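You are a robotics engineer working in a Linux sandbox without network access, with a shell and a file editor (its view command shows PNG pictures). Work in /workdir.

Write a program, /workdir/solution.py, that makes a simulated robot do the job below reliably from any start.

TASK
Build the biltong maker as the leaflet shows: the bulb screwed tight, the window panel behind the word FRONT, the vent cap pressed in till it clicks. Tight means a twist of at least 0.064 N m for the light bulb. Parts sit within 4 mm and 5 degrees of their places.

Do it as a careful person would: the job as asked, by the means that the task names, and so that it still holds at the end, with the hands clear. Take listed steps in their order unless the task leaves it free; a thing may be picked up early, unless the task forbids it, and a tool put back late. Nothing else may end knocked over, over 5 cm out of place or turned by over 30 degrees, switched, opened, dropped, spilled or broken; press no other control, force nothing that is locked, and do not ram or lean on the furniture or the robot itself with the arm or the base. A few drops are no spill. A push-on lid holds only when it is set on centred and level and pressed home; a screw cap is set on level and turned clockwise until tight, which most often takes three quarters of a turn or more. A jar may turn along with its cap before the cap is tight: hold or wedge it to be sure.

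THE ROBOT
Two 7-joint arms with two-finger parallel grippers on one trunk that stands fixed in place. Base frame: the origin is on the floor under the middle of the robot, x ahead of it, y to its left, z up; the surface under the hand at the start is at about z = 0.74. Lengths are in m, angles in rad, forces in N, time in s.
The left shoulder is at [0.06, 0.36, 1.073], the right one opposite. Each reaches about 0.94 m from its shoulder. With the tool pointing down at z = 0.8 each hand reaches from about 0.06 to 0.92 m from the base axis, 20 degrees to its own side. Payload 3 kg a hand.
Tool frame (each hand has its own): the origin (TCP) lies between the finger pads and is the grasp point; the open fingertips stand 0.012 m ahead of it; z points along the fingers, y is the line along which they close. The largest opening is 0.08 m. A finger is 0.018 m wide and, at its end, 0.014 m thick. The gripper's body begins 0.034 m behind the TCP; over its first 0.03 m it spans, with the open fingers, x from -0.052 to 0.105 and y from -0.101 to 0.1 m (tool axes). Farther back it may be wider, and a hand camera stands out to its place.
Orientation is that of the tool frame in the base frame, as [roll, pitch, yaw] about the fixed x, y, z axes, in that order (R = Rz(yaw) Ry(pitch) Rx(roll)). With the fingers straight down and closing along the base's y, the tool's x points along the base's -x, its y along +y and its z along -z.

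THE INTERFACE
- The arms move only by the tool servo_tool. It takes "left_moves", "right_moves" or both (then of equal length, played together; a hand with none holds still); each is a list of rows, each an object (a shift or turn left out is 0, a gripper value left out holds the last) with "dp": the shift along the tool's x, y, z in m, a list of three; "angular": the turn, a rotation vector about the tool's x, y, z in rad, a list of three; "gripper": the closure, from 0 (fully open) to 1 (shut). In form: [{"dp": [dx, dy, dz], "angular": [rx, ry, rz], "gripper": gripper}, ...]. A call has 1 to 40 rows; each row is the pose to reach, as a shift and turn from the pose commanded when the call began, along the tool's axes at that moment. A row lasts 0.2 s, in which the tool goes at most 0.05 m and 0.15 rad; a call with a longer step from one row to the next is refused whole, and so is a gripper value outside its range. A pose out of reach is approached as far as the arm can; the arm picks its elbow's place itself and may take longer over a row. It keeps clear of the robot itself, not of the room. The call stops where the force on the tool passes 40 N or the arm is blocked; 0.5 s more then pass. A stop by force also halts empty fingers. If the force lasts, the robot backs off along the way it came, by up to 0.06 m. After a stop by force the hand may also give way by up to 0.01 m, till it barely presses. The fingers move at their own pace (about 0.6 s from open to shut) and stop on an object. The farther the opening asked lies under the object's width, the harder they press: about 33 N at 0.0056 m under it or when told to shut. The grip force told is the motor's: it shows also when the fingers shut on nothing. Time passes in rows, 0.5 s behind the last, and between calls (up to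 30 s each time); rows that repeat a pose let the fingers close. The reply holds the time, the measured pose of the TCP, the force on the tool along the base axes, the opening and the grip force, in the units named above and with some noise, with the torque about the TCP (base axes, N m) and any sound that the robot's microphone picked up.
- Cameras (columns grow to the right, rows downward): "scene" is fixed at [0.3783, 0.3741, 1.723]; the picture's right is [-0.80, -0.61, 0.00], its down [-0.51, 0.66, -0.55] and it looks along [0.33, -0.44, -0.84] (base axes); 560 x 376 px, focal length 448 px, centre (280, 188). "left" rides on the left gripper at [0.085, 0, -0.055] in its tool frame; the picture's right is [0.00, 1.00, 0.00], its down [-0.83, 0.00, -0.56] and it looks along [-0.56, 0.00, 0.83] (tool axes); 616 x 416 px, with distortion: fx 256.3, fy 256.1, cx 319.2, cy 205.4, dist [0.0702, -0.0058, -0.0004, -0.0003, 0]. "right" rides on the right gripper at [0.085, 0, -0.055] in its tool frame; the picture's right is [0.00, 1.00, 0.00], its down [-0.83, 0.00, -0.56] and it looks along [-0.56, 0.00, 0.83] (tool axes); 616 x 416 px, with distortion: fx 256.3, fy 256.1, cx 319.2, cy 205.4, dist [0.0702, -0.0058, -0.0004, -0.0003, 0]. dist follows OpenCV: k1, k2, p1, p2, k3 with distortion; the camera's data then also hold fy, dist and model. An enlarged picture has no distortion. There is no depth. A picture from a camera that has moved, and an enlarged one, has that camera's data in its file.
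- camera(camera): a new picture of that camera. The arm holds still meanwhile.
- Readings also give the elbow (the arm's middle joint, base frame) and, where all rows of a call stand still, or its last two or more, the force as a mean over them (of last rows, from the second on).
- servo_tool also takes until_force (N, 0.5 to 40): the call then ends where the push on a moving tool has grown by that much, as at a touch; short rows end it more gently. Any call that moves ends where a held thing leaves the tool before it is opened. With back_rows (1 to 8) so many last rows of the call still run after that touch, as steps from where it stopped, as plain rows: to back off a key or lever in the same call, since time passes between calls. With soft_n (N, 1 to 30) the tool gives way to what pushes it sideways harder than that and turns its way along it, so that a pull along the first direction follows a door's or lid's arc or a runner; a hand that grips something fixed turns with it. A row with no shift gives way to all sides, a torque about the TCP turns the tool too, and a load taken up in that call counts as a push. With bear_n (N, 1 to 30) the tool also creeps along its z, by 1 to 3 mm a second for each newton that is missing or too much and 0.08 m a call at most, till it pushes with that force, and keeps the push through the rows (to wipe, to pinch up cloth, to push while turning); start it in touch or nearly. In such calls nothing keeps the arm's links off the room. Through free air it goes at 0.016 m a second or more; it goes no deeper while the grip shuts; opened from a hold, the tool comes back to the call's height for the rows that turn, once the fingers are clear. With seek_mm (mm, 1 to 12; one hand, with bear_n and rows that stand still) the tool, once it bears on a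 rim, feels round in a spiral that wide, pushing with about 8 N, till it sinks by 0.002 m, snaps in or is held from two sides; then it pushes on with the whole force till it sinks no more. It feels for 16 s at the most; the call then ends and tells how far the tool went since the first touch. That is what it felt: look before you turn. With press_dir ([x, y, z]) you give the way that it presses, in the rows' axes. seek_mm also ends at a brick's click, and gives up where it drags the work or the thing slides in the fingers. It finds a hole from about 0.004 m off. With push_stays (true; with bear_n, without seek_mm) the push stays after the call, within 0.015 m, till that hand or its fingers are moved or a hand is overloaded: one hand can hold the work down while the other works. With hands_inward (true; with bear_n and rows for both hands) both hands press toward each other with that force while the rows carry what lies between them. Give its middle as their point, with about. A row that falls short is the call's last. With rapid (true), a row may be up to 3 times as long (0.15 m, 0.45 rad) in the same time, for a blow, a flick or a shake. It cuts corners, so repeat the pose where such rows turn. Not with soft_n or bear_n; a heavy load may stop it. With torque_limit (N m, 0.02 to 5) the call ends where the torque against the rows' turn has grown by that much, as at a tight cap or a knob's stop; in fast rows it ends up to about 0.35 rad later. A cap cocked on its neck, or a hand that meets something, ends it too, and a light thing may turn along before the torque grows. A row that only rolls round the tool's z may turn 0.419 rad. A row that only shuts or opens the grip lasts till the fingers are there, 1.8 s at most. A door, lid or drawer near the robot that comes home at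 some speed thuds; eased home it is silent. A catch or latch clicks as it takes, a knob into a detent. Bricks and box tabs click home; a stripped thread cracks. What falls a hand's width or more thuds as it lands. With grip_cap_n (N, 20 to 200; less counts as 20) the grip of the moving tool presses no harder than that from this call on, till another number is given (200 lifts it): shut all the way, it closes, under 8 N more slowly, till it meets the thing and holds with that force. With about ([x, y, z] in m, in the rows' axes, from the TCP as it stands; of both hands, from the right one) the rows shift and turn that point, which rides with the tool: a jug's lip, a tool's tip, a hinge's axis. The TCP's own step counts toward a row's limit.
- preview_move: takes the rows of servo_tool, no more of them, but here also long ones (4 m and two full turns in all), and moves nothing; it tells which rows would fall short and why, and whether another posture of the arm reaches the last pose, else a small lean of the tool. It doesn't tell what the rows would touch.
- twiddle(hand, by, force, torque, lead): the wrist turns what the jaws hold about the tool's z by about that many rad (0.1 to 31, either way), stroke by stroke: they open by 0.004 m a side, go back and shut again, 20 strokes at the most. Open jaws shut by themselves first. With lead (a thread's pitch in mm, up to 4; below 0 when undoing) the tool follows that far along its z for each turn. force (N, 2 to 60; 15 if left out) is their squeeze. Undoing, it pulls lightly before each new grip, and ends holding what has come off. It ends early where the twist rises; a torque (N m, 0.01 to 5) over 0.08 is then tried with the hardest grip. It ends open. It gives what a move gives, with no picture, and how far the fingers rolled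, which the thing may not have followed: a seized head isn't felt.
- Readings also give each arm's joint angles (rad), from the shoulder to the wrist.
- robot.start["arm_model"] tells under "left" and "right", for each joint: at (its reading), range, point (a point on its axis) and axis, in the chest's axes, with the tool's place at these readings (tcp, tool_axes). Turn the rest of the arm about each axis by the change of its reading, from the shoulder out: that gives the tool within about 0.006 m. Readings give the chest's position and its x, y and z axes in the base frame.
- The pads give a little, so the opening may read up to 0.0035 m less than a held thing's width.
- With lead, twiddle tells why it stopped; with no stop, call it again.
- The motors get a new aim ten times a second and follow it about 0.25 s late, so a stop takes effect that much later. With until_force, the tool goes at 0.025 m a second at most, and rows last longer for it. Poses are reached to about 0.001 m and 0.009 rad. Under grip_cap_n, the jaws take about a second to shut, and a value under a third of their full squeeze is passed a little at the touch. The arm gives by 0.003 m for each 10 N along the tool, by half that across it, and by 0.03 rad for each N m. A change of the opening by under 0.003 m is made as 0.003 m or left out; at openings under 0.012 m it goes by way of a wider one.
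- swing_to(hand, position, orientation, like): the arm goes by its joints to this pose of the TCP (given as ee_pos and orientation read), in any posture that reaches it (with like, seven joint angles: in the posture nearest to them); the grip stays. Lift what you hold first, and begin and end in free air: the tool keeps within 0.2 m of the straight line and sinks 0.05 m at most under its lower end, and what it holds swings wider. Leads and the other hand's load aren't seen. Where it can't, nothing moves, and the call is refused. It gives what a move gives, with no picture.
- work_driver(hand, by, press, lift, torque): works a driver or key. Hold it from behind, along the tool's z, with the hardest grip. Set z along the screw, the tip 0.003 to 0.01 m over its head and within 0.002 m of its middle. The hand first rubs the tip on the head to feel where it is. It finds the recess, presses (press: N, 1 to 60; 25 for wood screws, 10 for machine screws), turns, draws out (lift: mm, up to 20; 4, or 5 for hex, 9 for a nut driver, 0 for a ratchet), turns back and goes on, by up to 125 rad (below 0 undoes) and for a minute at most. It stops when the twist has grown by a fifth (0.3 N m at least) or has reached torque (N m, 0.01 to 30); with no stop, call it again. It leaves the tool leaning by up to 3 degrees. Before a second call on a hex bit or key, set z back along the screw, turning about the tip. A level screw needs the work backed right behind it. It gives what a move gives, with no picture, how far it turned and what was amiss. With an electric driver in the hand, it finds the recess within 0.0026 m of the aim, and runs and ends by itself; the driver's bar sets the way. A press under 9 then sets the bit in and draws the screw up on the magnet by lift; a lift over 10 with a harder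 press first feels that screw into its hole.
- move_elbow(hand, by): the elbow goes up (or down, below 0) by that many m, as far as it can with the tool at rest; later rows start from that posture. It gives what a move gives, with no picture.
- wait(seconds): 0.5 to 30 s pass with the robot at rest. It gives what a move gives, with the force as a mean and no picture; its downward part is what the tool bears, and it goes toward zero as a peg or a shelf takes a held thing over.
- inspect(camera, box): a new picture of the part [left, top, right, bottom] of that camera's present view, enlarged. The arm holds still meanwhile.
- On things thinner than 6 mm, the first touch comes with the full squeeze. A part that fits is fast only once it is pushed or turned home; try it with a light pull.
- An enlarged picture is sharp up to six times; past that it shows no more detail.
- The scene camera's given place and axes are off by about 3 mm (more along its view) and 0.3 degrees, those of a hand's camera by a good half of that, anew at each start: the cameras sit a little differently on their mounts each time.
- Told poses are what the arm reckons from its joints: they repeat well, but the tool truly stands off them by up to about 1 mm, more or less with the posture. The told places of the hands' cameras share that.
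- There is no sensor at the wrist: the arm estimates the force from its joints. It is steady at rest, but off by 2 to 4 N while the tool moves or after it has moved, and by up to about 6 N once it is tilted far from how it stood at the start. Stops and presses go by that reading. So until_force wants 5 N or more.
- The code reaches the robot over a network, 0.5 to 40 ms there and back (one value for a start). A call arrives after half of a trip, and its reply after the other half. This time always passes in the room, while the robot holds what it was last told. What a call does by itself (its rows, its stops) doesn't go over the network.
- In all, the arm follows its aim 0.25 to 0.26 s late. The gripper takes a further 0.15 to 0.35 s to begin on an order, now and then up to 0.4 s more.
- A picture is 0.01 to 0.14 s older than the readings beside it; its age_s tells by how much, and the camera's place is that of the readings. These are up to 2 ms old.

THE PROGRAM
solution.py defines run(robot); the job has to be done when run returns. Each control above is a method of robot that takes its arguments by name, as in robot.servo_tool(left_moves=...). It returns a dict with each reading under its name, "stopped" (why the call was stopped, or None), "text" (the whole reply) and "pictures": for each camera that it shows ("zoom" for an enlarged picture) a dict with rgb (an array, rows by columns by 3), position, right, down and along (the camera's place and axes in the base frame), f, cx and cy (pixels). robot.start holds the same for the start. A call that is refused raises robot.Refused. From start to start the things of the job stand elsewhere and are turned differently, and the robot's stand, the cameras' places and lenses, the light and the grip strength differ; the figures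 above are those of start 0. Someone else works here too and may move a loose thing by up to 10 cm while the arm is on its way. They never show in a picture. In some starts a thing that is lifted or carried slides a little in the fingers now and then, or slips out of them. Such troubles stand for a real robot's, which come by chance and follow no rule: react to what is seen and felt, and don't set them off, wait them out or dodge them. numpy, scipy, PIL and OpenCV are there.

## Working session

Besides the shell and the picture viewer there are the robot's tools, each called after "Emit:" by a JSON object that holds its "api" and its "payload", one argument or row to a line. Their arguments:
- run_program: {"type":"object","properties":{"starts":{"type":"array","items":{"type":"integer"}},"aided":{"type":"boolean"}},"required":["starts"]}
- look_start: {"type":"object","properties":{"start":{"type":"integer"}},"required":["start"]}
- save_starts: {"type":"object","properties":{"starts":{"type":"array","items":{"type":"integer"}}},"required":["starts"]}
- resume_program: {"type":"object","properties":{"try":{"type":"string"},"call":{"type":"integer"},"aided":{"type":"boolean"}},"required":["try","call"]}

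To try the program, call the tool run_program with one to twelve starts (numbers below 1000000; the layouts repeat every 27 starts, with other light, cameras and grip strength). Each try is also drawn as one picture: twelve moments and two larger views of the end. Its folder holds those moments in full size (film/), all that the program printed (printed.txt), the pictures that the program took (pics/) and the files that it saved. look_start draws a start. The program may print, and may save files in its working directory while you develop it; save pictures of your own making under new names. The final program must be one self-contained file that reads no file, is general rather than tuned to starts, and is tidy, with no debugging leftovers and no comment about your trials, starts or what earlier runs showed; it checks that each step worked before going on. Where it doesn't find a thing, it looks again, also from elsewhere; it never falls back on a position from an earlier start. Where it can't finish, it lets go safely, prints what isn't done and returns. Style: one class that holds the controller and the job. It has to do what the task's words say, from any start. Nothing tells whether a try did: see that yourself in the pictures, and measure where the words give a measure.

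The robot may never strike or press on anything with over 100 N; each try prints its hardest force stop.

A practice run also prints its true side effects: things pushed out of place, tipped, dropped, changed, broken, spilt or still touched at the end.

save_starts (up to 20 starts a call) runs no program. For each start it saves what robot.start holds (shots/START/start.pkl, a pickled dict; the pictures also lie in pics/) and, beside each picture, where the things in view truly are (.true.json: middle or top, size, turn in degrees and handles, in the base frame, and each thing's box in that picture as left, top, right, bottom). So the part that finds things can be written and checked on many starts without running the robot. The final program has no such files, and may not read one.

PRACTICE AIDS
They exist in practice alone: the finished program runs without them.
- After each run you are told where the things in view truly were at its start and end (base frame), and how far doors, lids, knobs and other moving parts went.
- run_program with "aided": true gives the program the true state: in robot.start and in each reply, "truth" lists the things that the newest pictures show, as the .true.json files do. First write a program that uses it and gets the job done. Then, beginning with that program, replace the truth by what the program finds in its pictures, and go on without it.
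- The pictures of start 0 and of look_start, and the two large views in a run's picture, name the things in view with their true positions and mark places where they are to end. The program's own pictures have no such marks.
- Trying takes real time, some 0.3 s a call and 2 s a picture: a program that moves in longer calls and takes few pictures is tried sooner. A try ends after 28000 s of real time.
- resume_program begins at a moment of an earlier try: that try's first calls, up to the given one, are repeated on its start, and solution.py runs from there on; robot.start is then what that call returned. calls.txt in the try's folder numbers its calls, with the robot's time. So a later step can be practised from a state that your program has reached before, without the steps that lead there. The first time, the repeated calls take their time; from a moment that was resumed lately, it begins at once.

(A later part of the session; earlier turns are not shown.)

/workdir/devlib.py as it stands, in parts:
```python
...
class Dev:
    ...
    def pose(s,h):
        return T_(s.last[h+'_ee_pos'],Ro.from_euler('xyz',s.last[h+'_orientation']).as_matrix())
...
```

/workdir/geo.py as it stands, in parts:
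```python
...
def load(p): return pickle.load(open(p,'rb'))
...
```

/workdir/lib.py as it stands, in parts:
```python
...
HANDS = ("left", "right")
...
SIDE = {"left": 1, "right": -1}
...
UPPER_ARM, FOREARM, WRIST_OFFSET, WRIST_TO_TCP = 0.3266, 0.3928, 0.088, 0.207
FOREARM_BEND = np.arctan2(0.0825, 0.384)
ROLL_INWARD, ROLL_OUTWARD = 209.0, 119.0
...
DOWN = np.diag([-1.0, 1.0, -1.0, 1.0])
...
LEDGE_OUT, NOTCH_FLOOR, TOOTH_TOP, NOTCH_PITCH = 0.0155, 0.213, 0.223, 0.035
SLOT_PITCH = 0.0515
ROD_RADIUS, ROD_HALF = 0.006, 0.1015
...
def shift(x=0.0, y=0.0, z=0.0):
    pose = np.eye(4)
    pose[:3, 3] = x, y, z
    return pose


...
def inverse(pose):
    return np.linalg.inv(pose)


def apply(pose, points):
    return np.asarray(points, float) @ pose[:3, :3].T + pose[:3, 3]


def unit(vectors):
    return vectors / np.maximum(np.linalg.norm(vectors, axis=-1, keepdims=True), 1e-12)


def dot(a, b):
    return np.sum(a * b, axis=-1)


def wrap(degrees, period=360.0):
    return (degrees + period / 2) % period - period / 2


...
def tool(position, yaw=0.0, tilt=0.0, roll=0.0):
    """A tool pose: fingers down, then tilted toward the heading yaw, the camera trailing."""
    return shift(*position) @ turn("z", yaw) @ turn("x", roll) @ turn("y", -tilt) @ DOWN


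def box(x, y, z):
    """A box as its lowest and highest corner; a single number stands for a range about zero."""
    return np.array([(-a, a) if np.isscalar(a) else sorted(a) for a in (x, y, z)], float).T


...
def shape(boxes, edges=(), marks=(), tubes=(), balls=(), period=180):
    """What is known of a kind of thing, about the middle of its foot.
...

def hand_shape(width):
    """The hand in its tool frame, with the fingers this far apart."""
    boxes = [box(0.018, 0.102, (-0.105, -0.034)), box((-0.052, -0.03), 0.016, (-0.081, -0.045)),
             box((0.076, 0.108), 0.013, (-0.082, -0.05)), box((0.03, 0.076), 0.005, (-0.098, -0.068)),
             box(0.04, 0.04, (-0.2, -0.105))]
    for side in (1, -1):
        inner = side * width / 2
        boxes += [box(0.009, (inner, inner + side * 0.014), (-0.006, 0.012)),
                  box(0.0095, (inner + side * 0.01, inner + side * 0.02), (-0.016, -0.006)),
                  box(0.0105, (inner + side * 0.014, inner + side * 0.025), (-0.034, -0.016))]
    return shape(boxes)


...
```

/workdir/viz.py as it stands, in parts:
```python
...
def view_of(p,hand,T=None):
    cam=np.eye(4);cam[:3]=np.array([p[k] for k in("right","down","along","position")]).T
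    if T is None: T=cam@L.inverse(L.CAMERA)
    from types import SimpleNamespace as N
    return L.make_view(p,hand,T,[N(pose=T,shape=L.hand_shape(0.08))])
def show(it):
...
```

View /workdir/w/a.png

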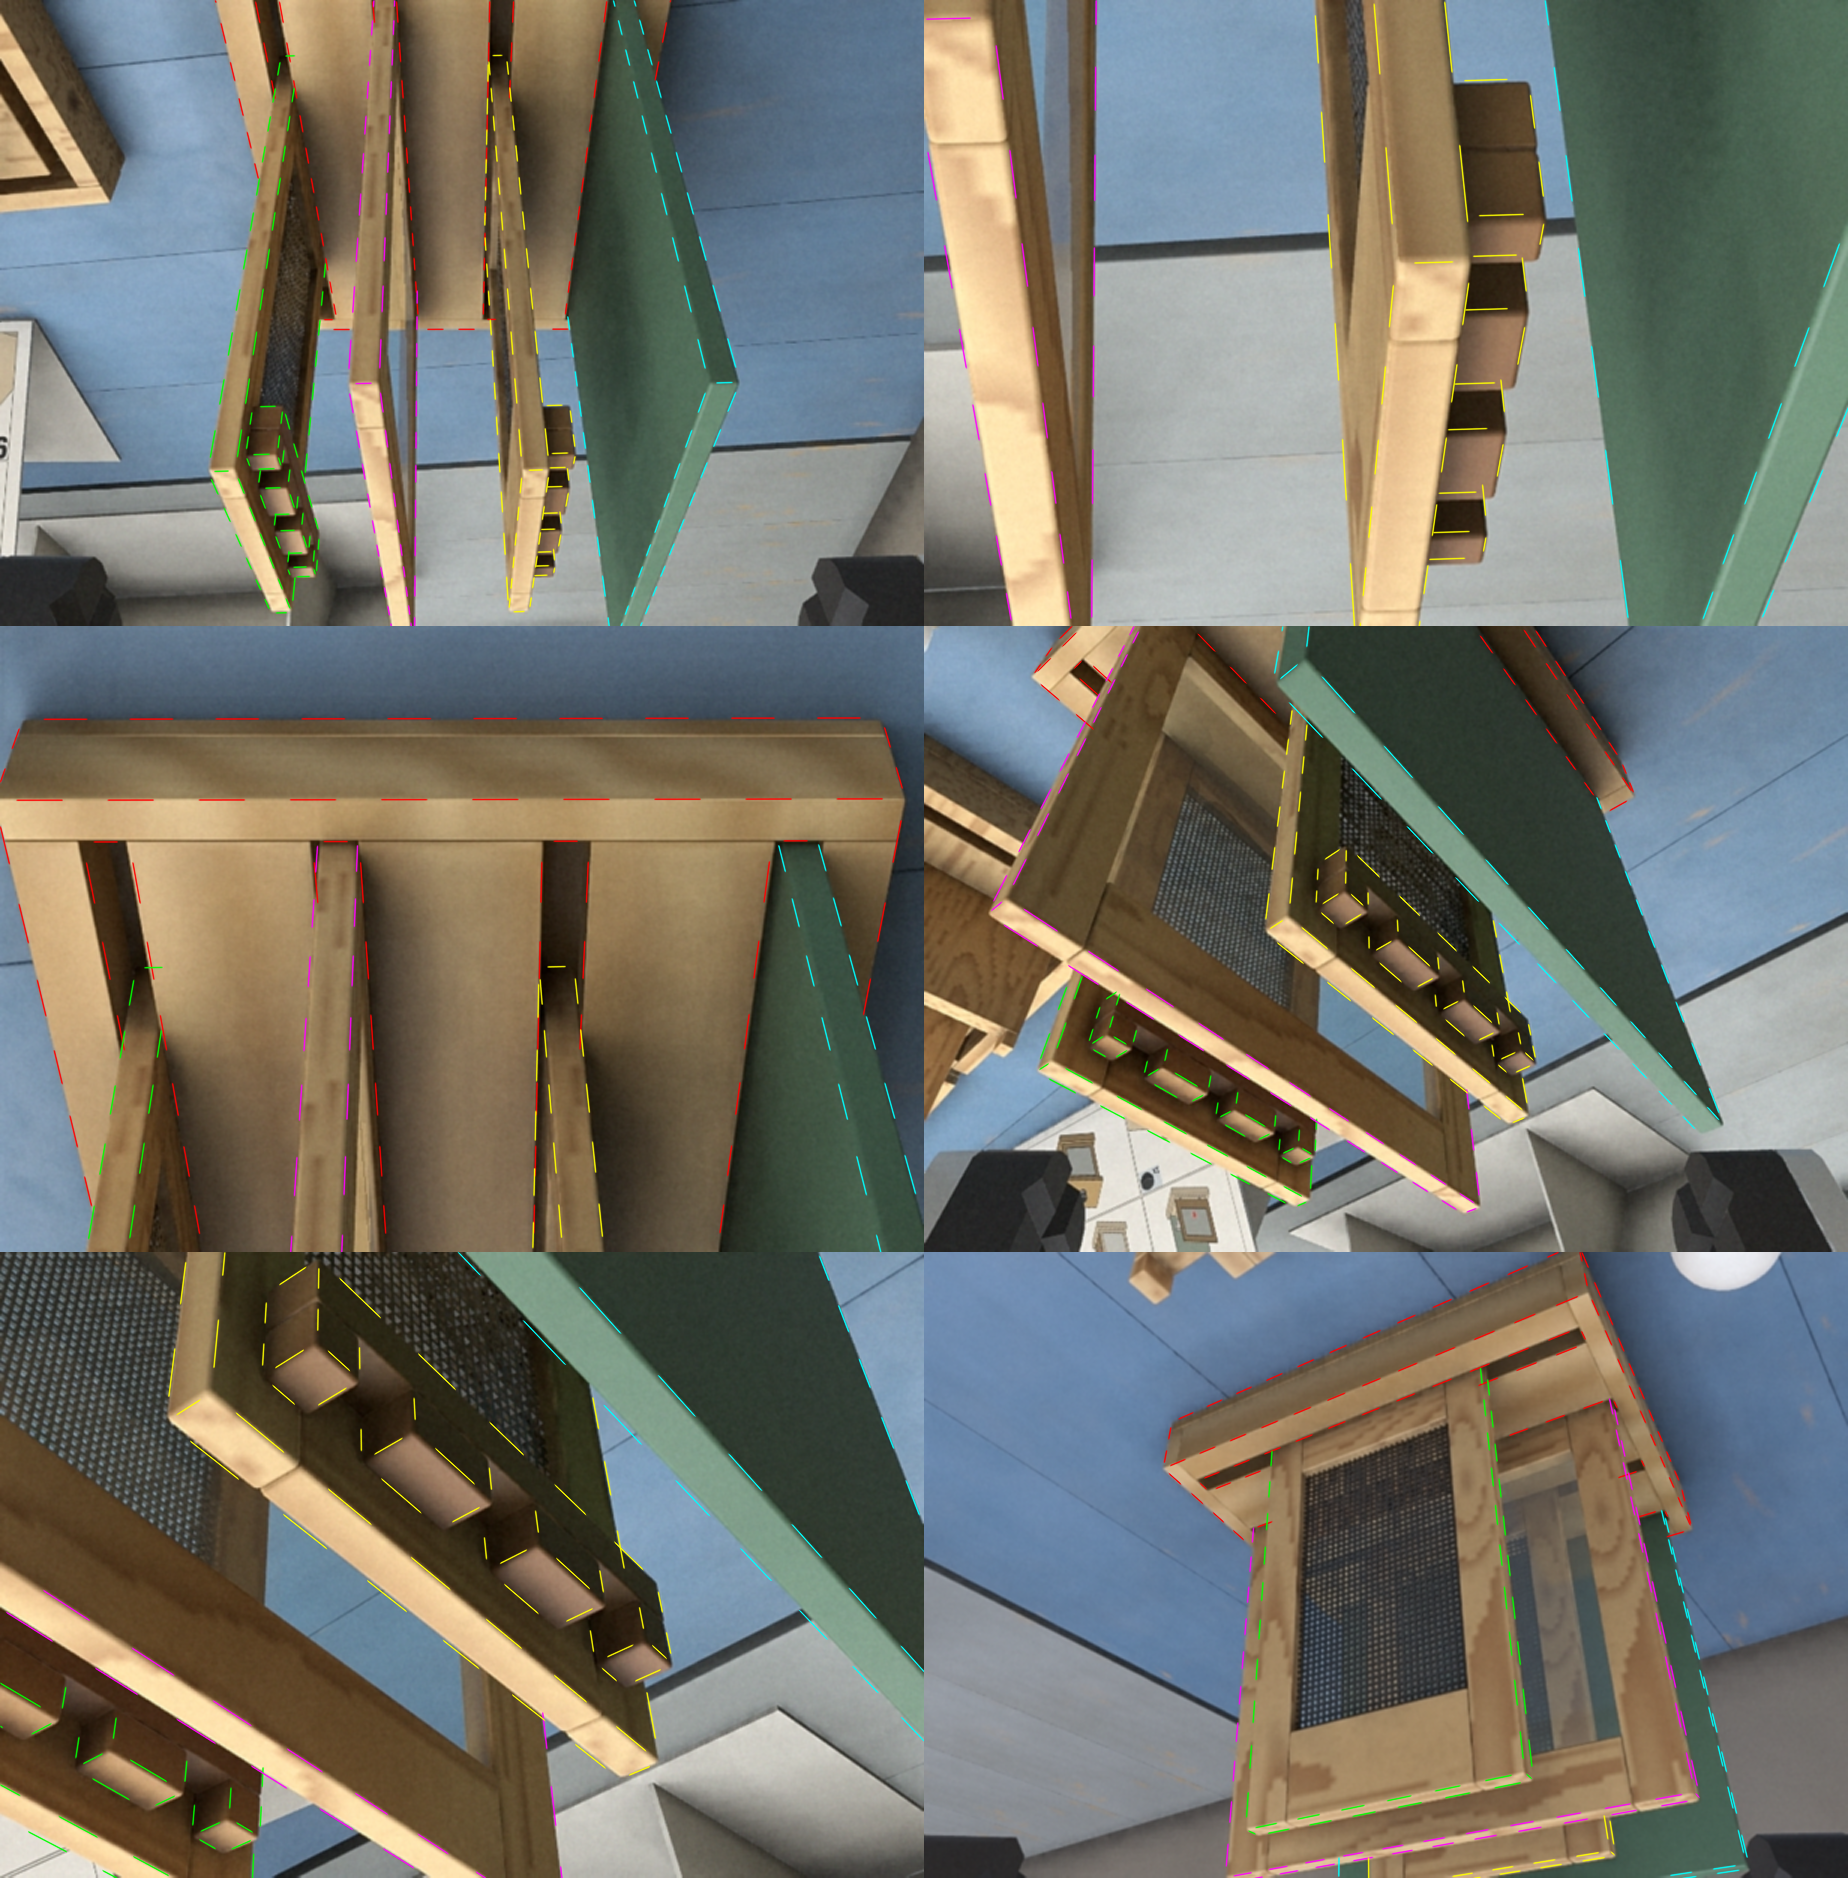

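```bash
cd /workdir && sed -i 's/^SLOT_PITCH = 0.0515/SLOT_PITCH = 0.052/' src/00_head.py && cat > src/15_arm.py <<'E'


def tool_angles(hand, pose):
    """A tool pose as position, yaw, roll and tilt, the yaw wound as this hand's wrist allows."""
    yaw, roll, pitch = Rotation.from_matrix((pose @ DOWN)[:3, :3]).as_euler("ZXY", degrees=True)
    middle = -60 * SIDE[hand]
    return np.r_[pose[:3, 3], middle + wrap(yaw - middle), roll, -pitch]


def tool_poses(values):
    poses = np.tile(np.eye(4), (len(values), 1, 1))
    poses[:, :3, :3] = Rotation.from_euler("ZXY", values[:, 3:] * (1, 1, -1), degrees=True).as_matrix()
    poses[:, :3, 3] = values[:, :3]
    return poses @ DOWN


def leg_length(start, end):
    """The length of a leg between two sets of tool angles, a turn of 20 degrees counting as 5 cm."""
    return max(np.linalg.norm(end[:3] - start[:3]), np.abs(end[3:] - start[3:]).sum() / 400)


def path_through(stops, step, ease=False):
    """Tool poses along straight legs, a step apart at most; with ease, each leg starts and ends slowly."""
    values = []
    for start, end in zip(stops[:-1], stops[1:]):
        steps = leg_length(start, end) / step
        share = np.linspace(0, 1, int(np.ceil(steps)) + 1)[1:]
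        if ease:
            speed = np.minimum(1, np.arange(1, np.ceil(steps) + 3) / 3)
            speed = np.minimum(speed, speed[::-1])
            share = np.cumsum(speed) / speed.sum()
        values += list(start + share[:, None] * (end - start))
    return tool_poses(np.array(values or stops[-1:]))


def frames(origins, x_axes, z_axes):
    poses = np.tile(np.eye(4), (len(origins), 1, 1))
    x_axes = unit(x_axes - dot(x_axes, z_axes)[:, None] * z_axes)
    poses[:, :3] = np.stack([x_axes, np.cross(z_axes, x_axes), z_axes, origins], -1)
    return poses


def arm_links(hand, shoulder, poses):
    """For each tool pose, with the elbow up: the arm's reach to spare, and where its links are.

    The room left in the wrist joints counts as reach too, at a millimetre a degree.
    """
    pointing = poses[:, :3, 2]
    knuckle = poses[:, :3, 3] - WRIST_TO_TCP * pointing
    forearm = unit(knuckle - shoulder)
    for _ in range(3):
        outward = unit(forearm - dot(forearm, pointing)[:, None] * pointing)
        wrist = knuckle - WRIST_OFFSET * outward
        span = np.linalg.norm(wrist - shoulder, axis=1)
        along = unit(wrist - shoulder)
        up = unit((0, 0, 1) - along[:, 2:] * along)
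        lift = np.arccos(np.clip((UPPER_ARM ** 2 + span ** 2 - FOREARM ** 2) / (2 * UPPER_ARM * span), -1, 1))
        elbow = shoulder + UPPER_ARM * (np.cos(lift)[:, None] * along + np.sin(lift)[:, None] * up)
        slope = FOREARM_BEND - np.arcsin(UPPER_ARM * np.sin(lift) / FOREARM)
        forearm = np.cos(slope)[:, None] * along + np.sin(slope)[:, None] * up
    bend = np.degrees(np.arccos(np.clip(dot(forearm, pointing), -1, 1)))
    bend = np.where(dot(outward, up + along) > 0, bend, -bend)
    roll = np.degrees(np.arctan2(dot(outward, poses[:, :3, 1]), -dot(outward, poses[:, :3, 0])))
    roll = wrap(roll * SIDE[hand] - (ROLL_INWARD - ROLL_OUTWARD) / 2)
    room = np.minimum.reduce([bend - 5, 175 - bend, (ROLL_INWARD + ROLL_OUTWARD) / 2 - 5 - np.abs(roll)])
    spare = np.minimum.reduce([UPPER_ARM + FOREARM - span, span - 0.28, room / 1000])
    links = [(frames(knuckle, outward, pointing), box((-0.15, 0.05), 0.07, (-0.085, 0.055))),
             (frames(wrist, up, unit(wrist - elbow)), box(0.06, 0.09, (-FOREARM - 0.06, 0)))]
    return spare, links


def separation(poses, boxes, item):
    """How far boxes, carried by each of the poses, keep from a thing; negative when they overlap."""
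    relative = inverse(item.pose) @ poses
    own = relative[:, :3, :3].transpose(0, 2, 1)
    fixed = np.broadcast_to(np.eye(3), own.shape)
    crossed = np.cross(own[:, :, None], fixed[:, None]).reshape(-1, 9, 3)
    crossed[np.linalg.norm(crossed, axis=-1) < 1e-4] = (0, 0, 1)
    axes = np.concatenate([fixed, own, unit(crossed)], 1).transpose(0, 2, 1)
    turned = own @ axes
    theirs = item.shape.boxes
    apart = ((boxes.mean(1) @ turned + relative[:, None, :3, 3] @ axes)[:, :, None]
             - (theirs.mean(1) @ axes)[:, None])
    sizes = ((np.ptp(boxes, axis=1) @ np.abs(turned))[:, :, None]
             + (np.ptp(theirs, axis=1) @ np.abs(axes))[:, None]) / 2
    return (np.abs(apart) - sizes).max(-1).min((1, 2))


def clearance(poses, boxes, things):
    """How far boxes, carried by each of the poses, keep from all the things, up to 5 cm."""
    gaps = np.full(len(poses), 0.05)
    corners = boxes.reshape(-1, 3)
    middles = poses[:, :3] @ np.r_[(corners.min(0) + corners.max(0)) / 2, 1]
    for item in things:
        local, theirs = apply(inverse(item.pose), middles), item.shape.boxes.reshape(-1, 3)
        away = np.linalg.norm(local - np.clip(local, theirs.min(0), theirs.max(0)), axis=1)
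        near = away < np.linalg.norm(np.ptp(corners, axis=0)) / 2 + 0.05
        if near.any():
            gaps[near] = np.minimum(gaps[near], separation(poses[near], boxes, item))
    return gaps


def obstacle(pose, *boxes):
    return SimpleNamespace(kind="obstacle", pose=pose, shape=SimpleNamespace(boxes=np.array(boxes)))
E
python3 - <<'E'
p='/workdir/src/10_shapes.py';s=open(p).read()
s=s.replace('''def hand_shape(width):
    """The hand in its tool frame, with the fingers this far apart."""''','''def hand_boxes(width):
    """The hand in its tool frame, with the fingers this far apart: five boxes, then the fingers'."""''')
s=s.replace('''inner + side * 0.025), (-0.034, -0.016))]
    return shape(boxes)''','''inner + side * 0.025), (-0.034, -0.016))]
    return np.array(boxes)''')
open(p,'w').write(s)
p='/workdir/viz.py';s=open(p).read()
s=s.replace("N(pose=T,shape=L.hand_shape(0.08))","L.obstacle(T,*L.hand_boxes(0.08))")
open(p,'w').write(s)
E
cat src/[0-8]*.py > lib.py; cat > w/t4.py <<'E'
import sys;sys.path.insert(0,'/workdir')
from lib import *
import pickle
for s in range(0,27,3):
    d=pickle.load(open(f'/workdir/shots/{s}/start.pkl','rb'))
    for h in HANDS:
        T=shift(*d[h+'_ee_pos']);T[:3,:3]=Rotation.from_euler('xyz',d[h+'_orientation']).as_matrix()
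        sp,l=arm_links(h,np.array([.06,.36*SIDE[h],1.073]),T[None])
        el=apply(l[1][0][0],(0,0,-FOREARM))
        print(s,h,np.round(T[:3,3],2),sp.round(3),el.round(3),d[h+'_elbow'],d[h+'_joint angles'],tool_angles(h,T).round(1)[3:],d['chest position'])
for h in HANDS:
  print(h,[(y,int(1000*arm_links(h,np.array([.06,.36*SIDE[h],1.073]),tool((.6,.36*SIDE[h],1),y)[None])[0][0])) for y in range(-220,221,20)])
  print([(y,int(1000*arm_links(h,np.array([.06,.36*SIDE[h],1.073]),tool((.7,.36*SIDE[h],1),0,y)[None])[0][0])) for y in range(-30,91,10)])
E
python3 w/t4.py; cat runs/008_start0/calls.txt | head -30; cat runs/008_start0/printed.txt | head -60
```

```text
0 left [0.33 0.04 1.13] [0.065] [0.021 0.405 1.394] [0.008, 0.393, 1.3939] [0.724, -0.44, 0.117, 2.368, 0.054, 1.213, 0.808] [-0.2  0.1 -0.1] [-0.0, 0.0001, 1.073]
0 right [ 0.56 -0.36  1.06] [0.078] [ 0.104 -0.36   1.397] [0.1039, -0.36, 1.3968] [-0.017, -0.12, 0.014, 2.243, 0.002, 1.021, -0.003] [-0.  0. -0.] [-0.0, 0.0001, 1.073]
3 left [0.53 0.16 1.08] [0.081] [0.105 0.341 1.396] [0.1041, 0.3382, 1.396] [0.319, -0.106, 0.086, 2.162, 0.01, 1.084, 0.4] [-0.  0.  0.] [-0.0, 0.0, 1.0731]
3 right [ 0.53 -0.45  1.13] [0.082] [ 0.064 -0.361  1.4  ] [0.0649, -0.3599, 1.4001] [-0.195, -0.241, 0.016, 2.19, 0.005, 1.192, -0.183] [0.  0.1 0. ] [-0.0, 0.0, 1.0731]
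6 left [0.28 0.58 1.13] [-0.105] [-0.063  0.239  1.35 ] [-0.068, 0.2449, 1.35] [-0.745, -0.812, -0.028, 2.637, -0.021, 1.316, -0.759] [ 0.  0. -0.] [-0.0001, -0.0001, 1.073]
6 right [ 0.63 -0.2   1.05] [0.08] [ 0.186 -0.325  1.372] [0.187, -0.3279, 1.3721] [0.195, 0.157, 0.079, 1.925, -0.014, 1.059, 0.279] [ 0.1 -0.   0. ] [-0.0001, -0.0001, 1.073]
9 left [0.58 0.16 1.12] [0.082] [0.139 0.33  1.388] [0.139, 0.33, 1.3879] [0.288, 0.007, 0.077, 1.932, 0.0, 1.203, 0.367] [0. 0. 0.] [-0.0002, -0.0, 1.0731]
9 right [ 0.58 -0.27  1.08] [0.081] [ 0.12  -0.35   1.394] [0.119, -0.3479, 1.394] [0.077, -0.07, 0.086, 2.131, 0.007, 1.08, 0.161] [ 0.   0.  -0.1] [-0.0002, -0.0, 1.0731]
12 left [0.64 0.28 1.13] [0.08] [0.162 0.345 1.383] [0.163, 0.346, 1.3831] [0.087, 0.068, 0.059, 1.841, -0.003, 1.232, 0.148] [-0. -0. -0.] [-0.0002, 0.0002, 1.073]
12 right [ 0.51 -0.24  1.14] [0.081] [ 0.054 -0.362  1.4  ] [0.0509, -0.3489, 1.399] [0.101, -0.278, 0.145, 2.199, 0.042, 1.218, 0.223] [ 0.1  0.  -0. ] [-0.0002, 0.0002, 1.073]
15 left [0.41 0.05 1.06] [0.072] [0.063 0.357 1.4  ] [0.0541, 0.3469, 1.399] [0.55, -0.246, 0.168, 2.358, 0.047, 1.026, 0.688] [ 0.  0. -0.] [-0.0, 0.0001, 1.0729]
15 right [ 0.54 -0.28  1.05] [0.076] [ 0.089 -0.355  1.398] [0.0891, -0.3509, 1.3979] [0.087, -0.166, 0.079, 2.321, 0.016, 0.986, 0.155] [ 0.1  0.  -0. ] [-0.0, 0.0001, 1.0729]
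18 left [0.51 0.12 1.03] [0.074] [0.11  0.334 1.395] [0.1091, 0.3321, 1.3948] [0.405, -0.082, 0.082, 2.267, 0.009, 0.956, 0.482] [ 0. -0. -0.] [-0.0001, -0.0001, 1.0732]
18 right [ 0.58 -0.29  1.13] [0.082] [ 0.112 -0.353  1.395] [0.112, -0.351, 1.395] [0.093, -0.093, 0.044, 2.028, 0.003, 1.206, 0.134] [ 0.  0. -0.] [-0.0001, -0.0001, 1.0732]
21 left [0.5  0.14 1.04] [0.075] [0.09  0.345 1.398] [0.0879, 0.3412, 1.398] [0.37, -0.152, 0.087, 2.314, 0.016, 0.977, 0.449] [-0.  -0.   0.1] [-0.0001, 0.0002, 1.0731]
21 right [ 0.61 -0.28  1.13] [0.08] [ 0.14  -0.349  1.389] [0.1401, -0.349, 1.389] [0.086, -0.005, 0.052, 1.922, 0.0, 1.225, 0.136] [-0. -0. -0.] [-0.0001, 0.0002, 1.0731]
24 left [0.33 0.04 1.12] [0.065] [0.023 0.403 1.395] [0.0091, 0.39, 1.3942] [0.712, -0.433, 0.133, 2.384, 0.059, 1.185, 0.81] [ 0.1 -0.1  0. ] [0.0, -0.0, 1.073]
24 right [ 0.51 -0.46  1.09] [0.082] [ 0.054 -0.359  1.4  ] [0.054, -0.359, 1.3998] [-0.211, -0.274, -0.003, 2.325, -0.002, 1.089, -0.213] [ 0.  -0.   0.1] [0.0, -0.0, 1.073]
left [(-220, -16), (-200, 4), (-180, 24), (-160, 44), (-140, 64), (-120, 70), (-100, 70), (-80, 70), (-60, 70), (-40, 70), (-20, 70), (0, 70), (20, 70), (40, 70), (60, 54), (80, 34), (100, 14), (120, -6), (140, -16), (160, 4), (180, 24), (200, 44), (220, 64)]
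[(-30, 35), (-20, 62), (-10, 78), (0, 76), (10, 61), (20, 46), (30, 31), (40, 15), (50, 0), (60, 6), (70, -5), (80, -21), (90, -37)]
right [(-220, 64), (-200, 44), (-180, 24), (-160, 4), (-140, -16), (-120, -6), (-100, 14), (-80, 34), (-60, 54), (-40, 70), (-20, 70), (0, 70), (20, 70), (40, 70), (60, 70), (80, 70), (100, 70), (120, 70), (140, 64), (160, 44), (180, 24), (200, 4), (220, -16)]
[(-30, 35), (-20, 62), (-10, 78), (0, 76), (10, 61), (20, 46), (30, 31), (40, 15), (50, 0), (60, 6), (70, -5), (80, -21), (90, -37)]
1 1.9 s servo_tool
2 3.5 s servo_tool
3 5.4 s servo_tool
4 8.7 s servo_tool
5 8.7 s camera
6 8.8 s inspect
7 12.1 s servo_tool
8 12.1 s camera
9 12.2 s inspect
10 15.9 s servo_tool
11 15.9 s camera
12 15.9 s inspect
13 18.6 s servo_tool
14 18.7 s camera
15 18.7 s inspect
16 22.4 s servo_tool
17 25.7 s servo_tool
18 26.4 s servo_tool
19 27.1 s servo_tool
20 27.9 s servo_tool
21 28.6 s servo_tool
22 29.3 s servo_tool
23 30.0 s servo_tool
24 30.8 s servo_tool
25 31.5 s servo_tool
26 32.2 s servo_tool
27 32.9 s servo_tool
28 33.7 s servo_tool
29 34.4 s servo_tool
30 35.1 s servo_tool
grip right 0.0198 0.1 [-0.8, -1.0, -0.2] []
go left [0.55   0.1569 1.2193] err [0.1 0.3 0. ] [-0.5 -0.1 -0.1] F [0.1, 0.9, 3.0] M [0.02, 0.01, 0.06] w 0.08 None []
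fine 0 [ 0.1 -0.   0.1] [-0. -0. -0.]
fine 1 [ 0.1 -0.   0.1] [ 0.08 -0.    0.08]
fine 2 [0.4 1.2 0.4] [ 0.08 -0.    0.08]
fine 3 [0.2 1.2 0.4] [ 0.08 -0.    0.08]
fine 4 [0.2 1.2 0.4] [ 0.08 -0.    0.08]
fine 5 [0.1 2.7 0.3] [ 0.08 -0.    0.08]
fine 6 [0.1 2.6 0.4] [ 0.08 -0.    0.08]
fine 7 [0.1 2.6 0.4] [ 0.08 -0.    0.08]
fine 8 [0.1 2.6 0.4] [ 0.08 -0.    0.08]
fine 9 [0.3 1.1 0.4] [ 0.08 -0.    0.08]
fine 10 [0.2 1.2 0.4] [ 0.08 -0.    0.08]
fine 11 [0.2 1.1 0.4] [ 0.08 -0.    0.08]
fine 12 [0.3 1.1 0.4] [ 0.08 -0.    0.08]
fine 13 [-0.1  0.5  0.6] [ 0.08 -0.    0.08]
wait 0 [-0.1  0.5  0.4] [ 0.08 -0.    0.08]
wait 1 [-0.2  0.5  0.5] [ 0.08 -0.    0.08]
wait 2 [-0.1  0.5  0.4] [ 0.08 -0.    0.08]
down 0 [1.4 0.6 2.4] [ 0.08 -0.    0.08]
down 1 [3.6 0.7 4.7] [ 0.08 -0.    0.08]
down 2 [5.8 0.5 6.7] [ 0.08 -0.    0.08]
down 3 [7.8 0.4 8.6] [ 0.08 -0.    0.08]
down 4 [10.1  0.4 10.6] [ 0.08 -0.    0.08]
down 5 [11.9  0.4 12.5] [-0. -0. -0.]
go left [0.7047 0.2806 0.967 ] err [-0.  -0.8  0.4] [ 0.1 -0.2  0.1] F [1.7, 2.2, 1.5] M [-0.45, 0.26, 0.02] w 0.04 None []
grip left 0.009 32.8 [1.6, 1.1, 1.6] []
   T back panel [0.799, 0.267, 0.866] -7.0 1 [0.748, 0.983]
go left [0.7047 0.2806 0.987 ] err [-0.3 -0.9  0.7] [ 0.1  0.2 -0.1] F [1.7, -1.7, -0.6] M [-0.61, 0.46, 0.17] w 0.009 None []
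   T back panel [0.798, 0.267, 0.886] -7.0 1 [0.767, 1.004]
   T back panel [0.798, 0.267, 0.885] -7.0 1 [0.767, 1.003]
grip left 0.009 19.8 [1.6, 0.4, -1.3] []
   T back panel [0.798, 0.268, 0.885] -7.0 1 [0.766, 1.003]
   T back panel [0.798, 0.268, 0.885] -7.0 1 [0.766, 1.003]
go left [0.7047 0.2806 0.967 ] err [-0.   0.5  1.2] [ 0.1 -0.2 -0.2] F [0.9, -0.8, 1.7] M [-0.63, 0.31, 0.22] w 0.009 None []
grip left 0.04 0.1 [-0.3, 0.7, 1.2] []
   T back panel [0.798, 0.266, 0.865] -7.0 0 [0.748, 0.983]
```

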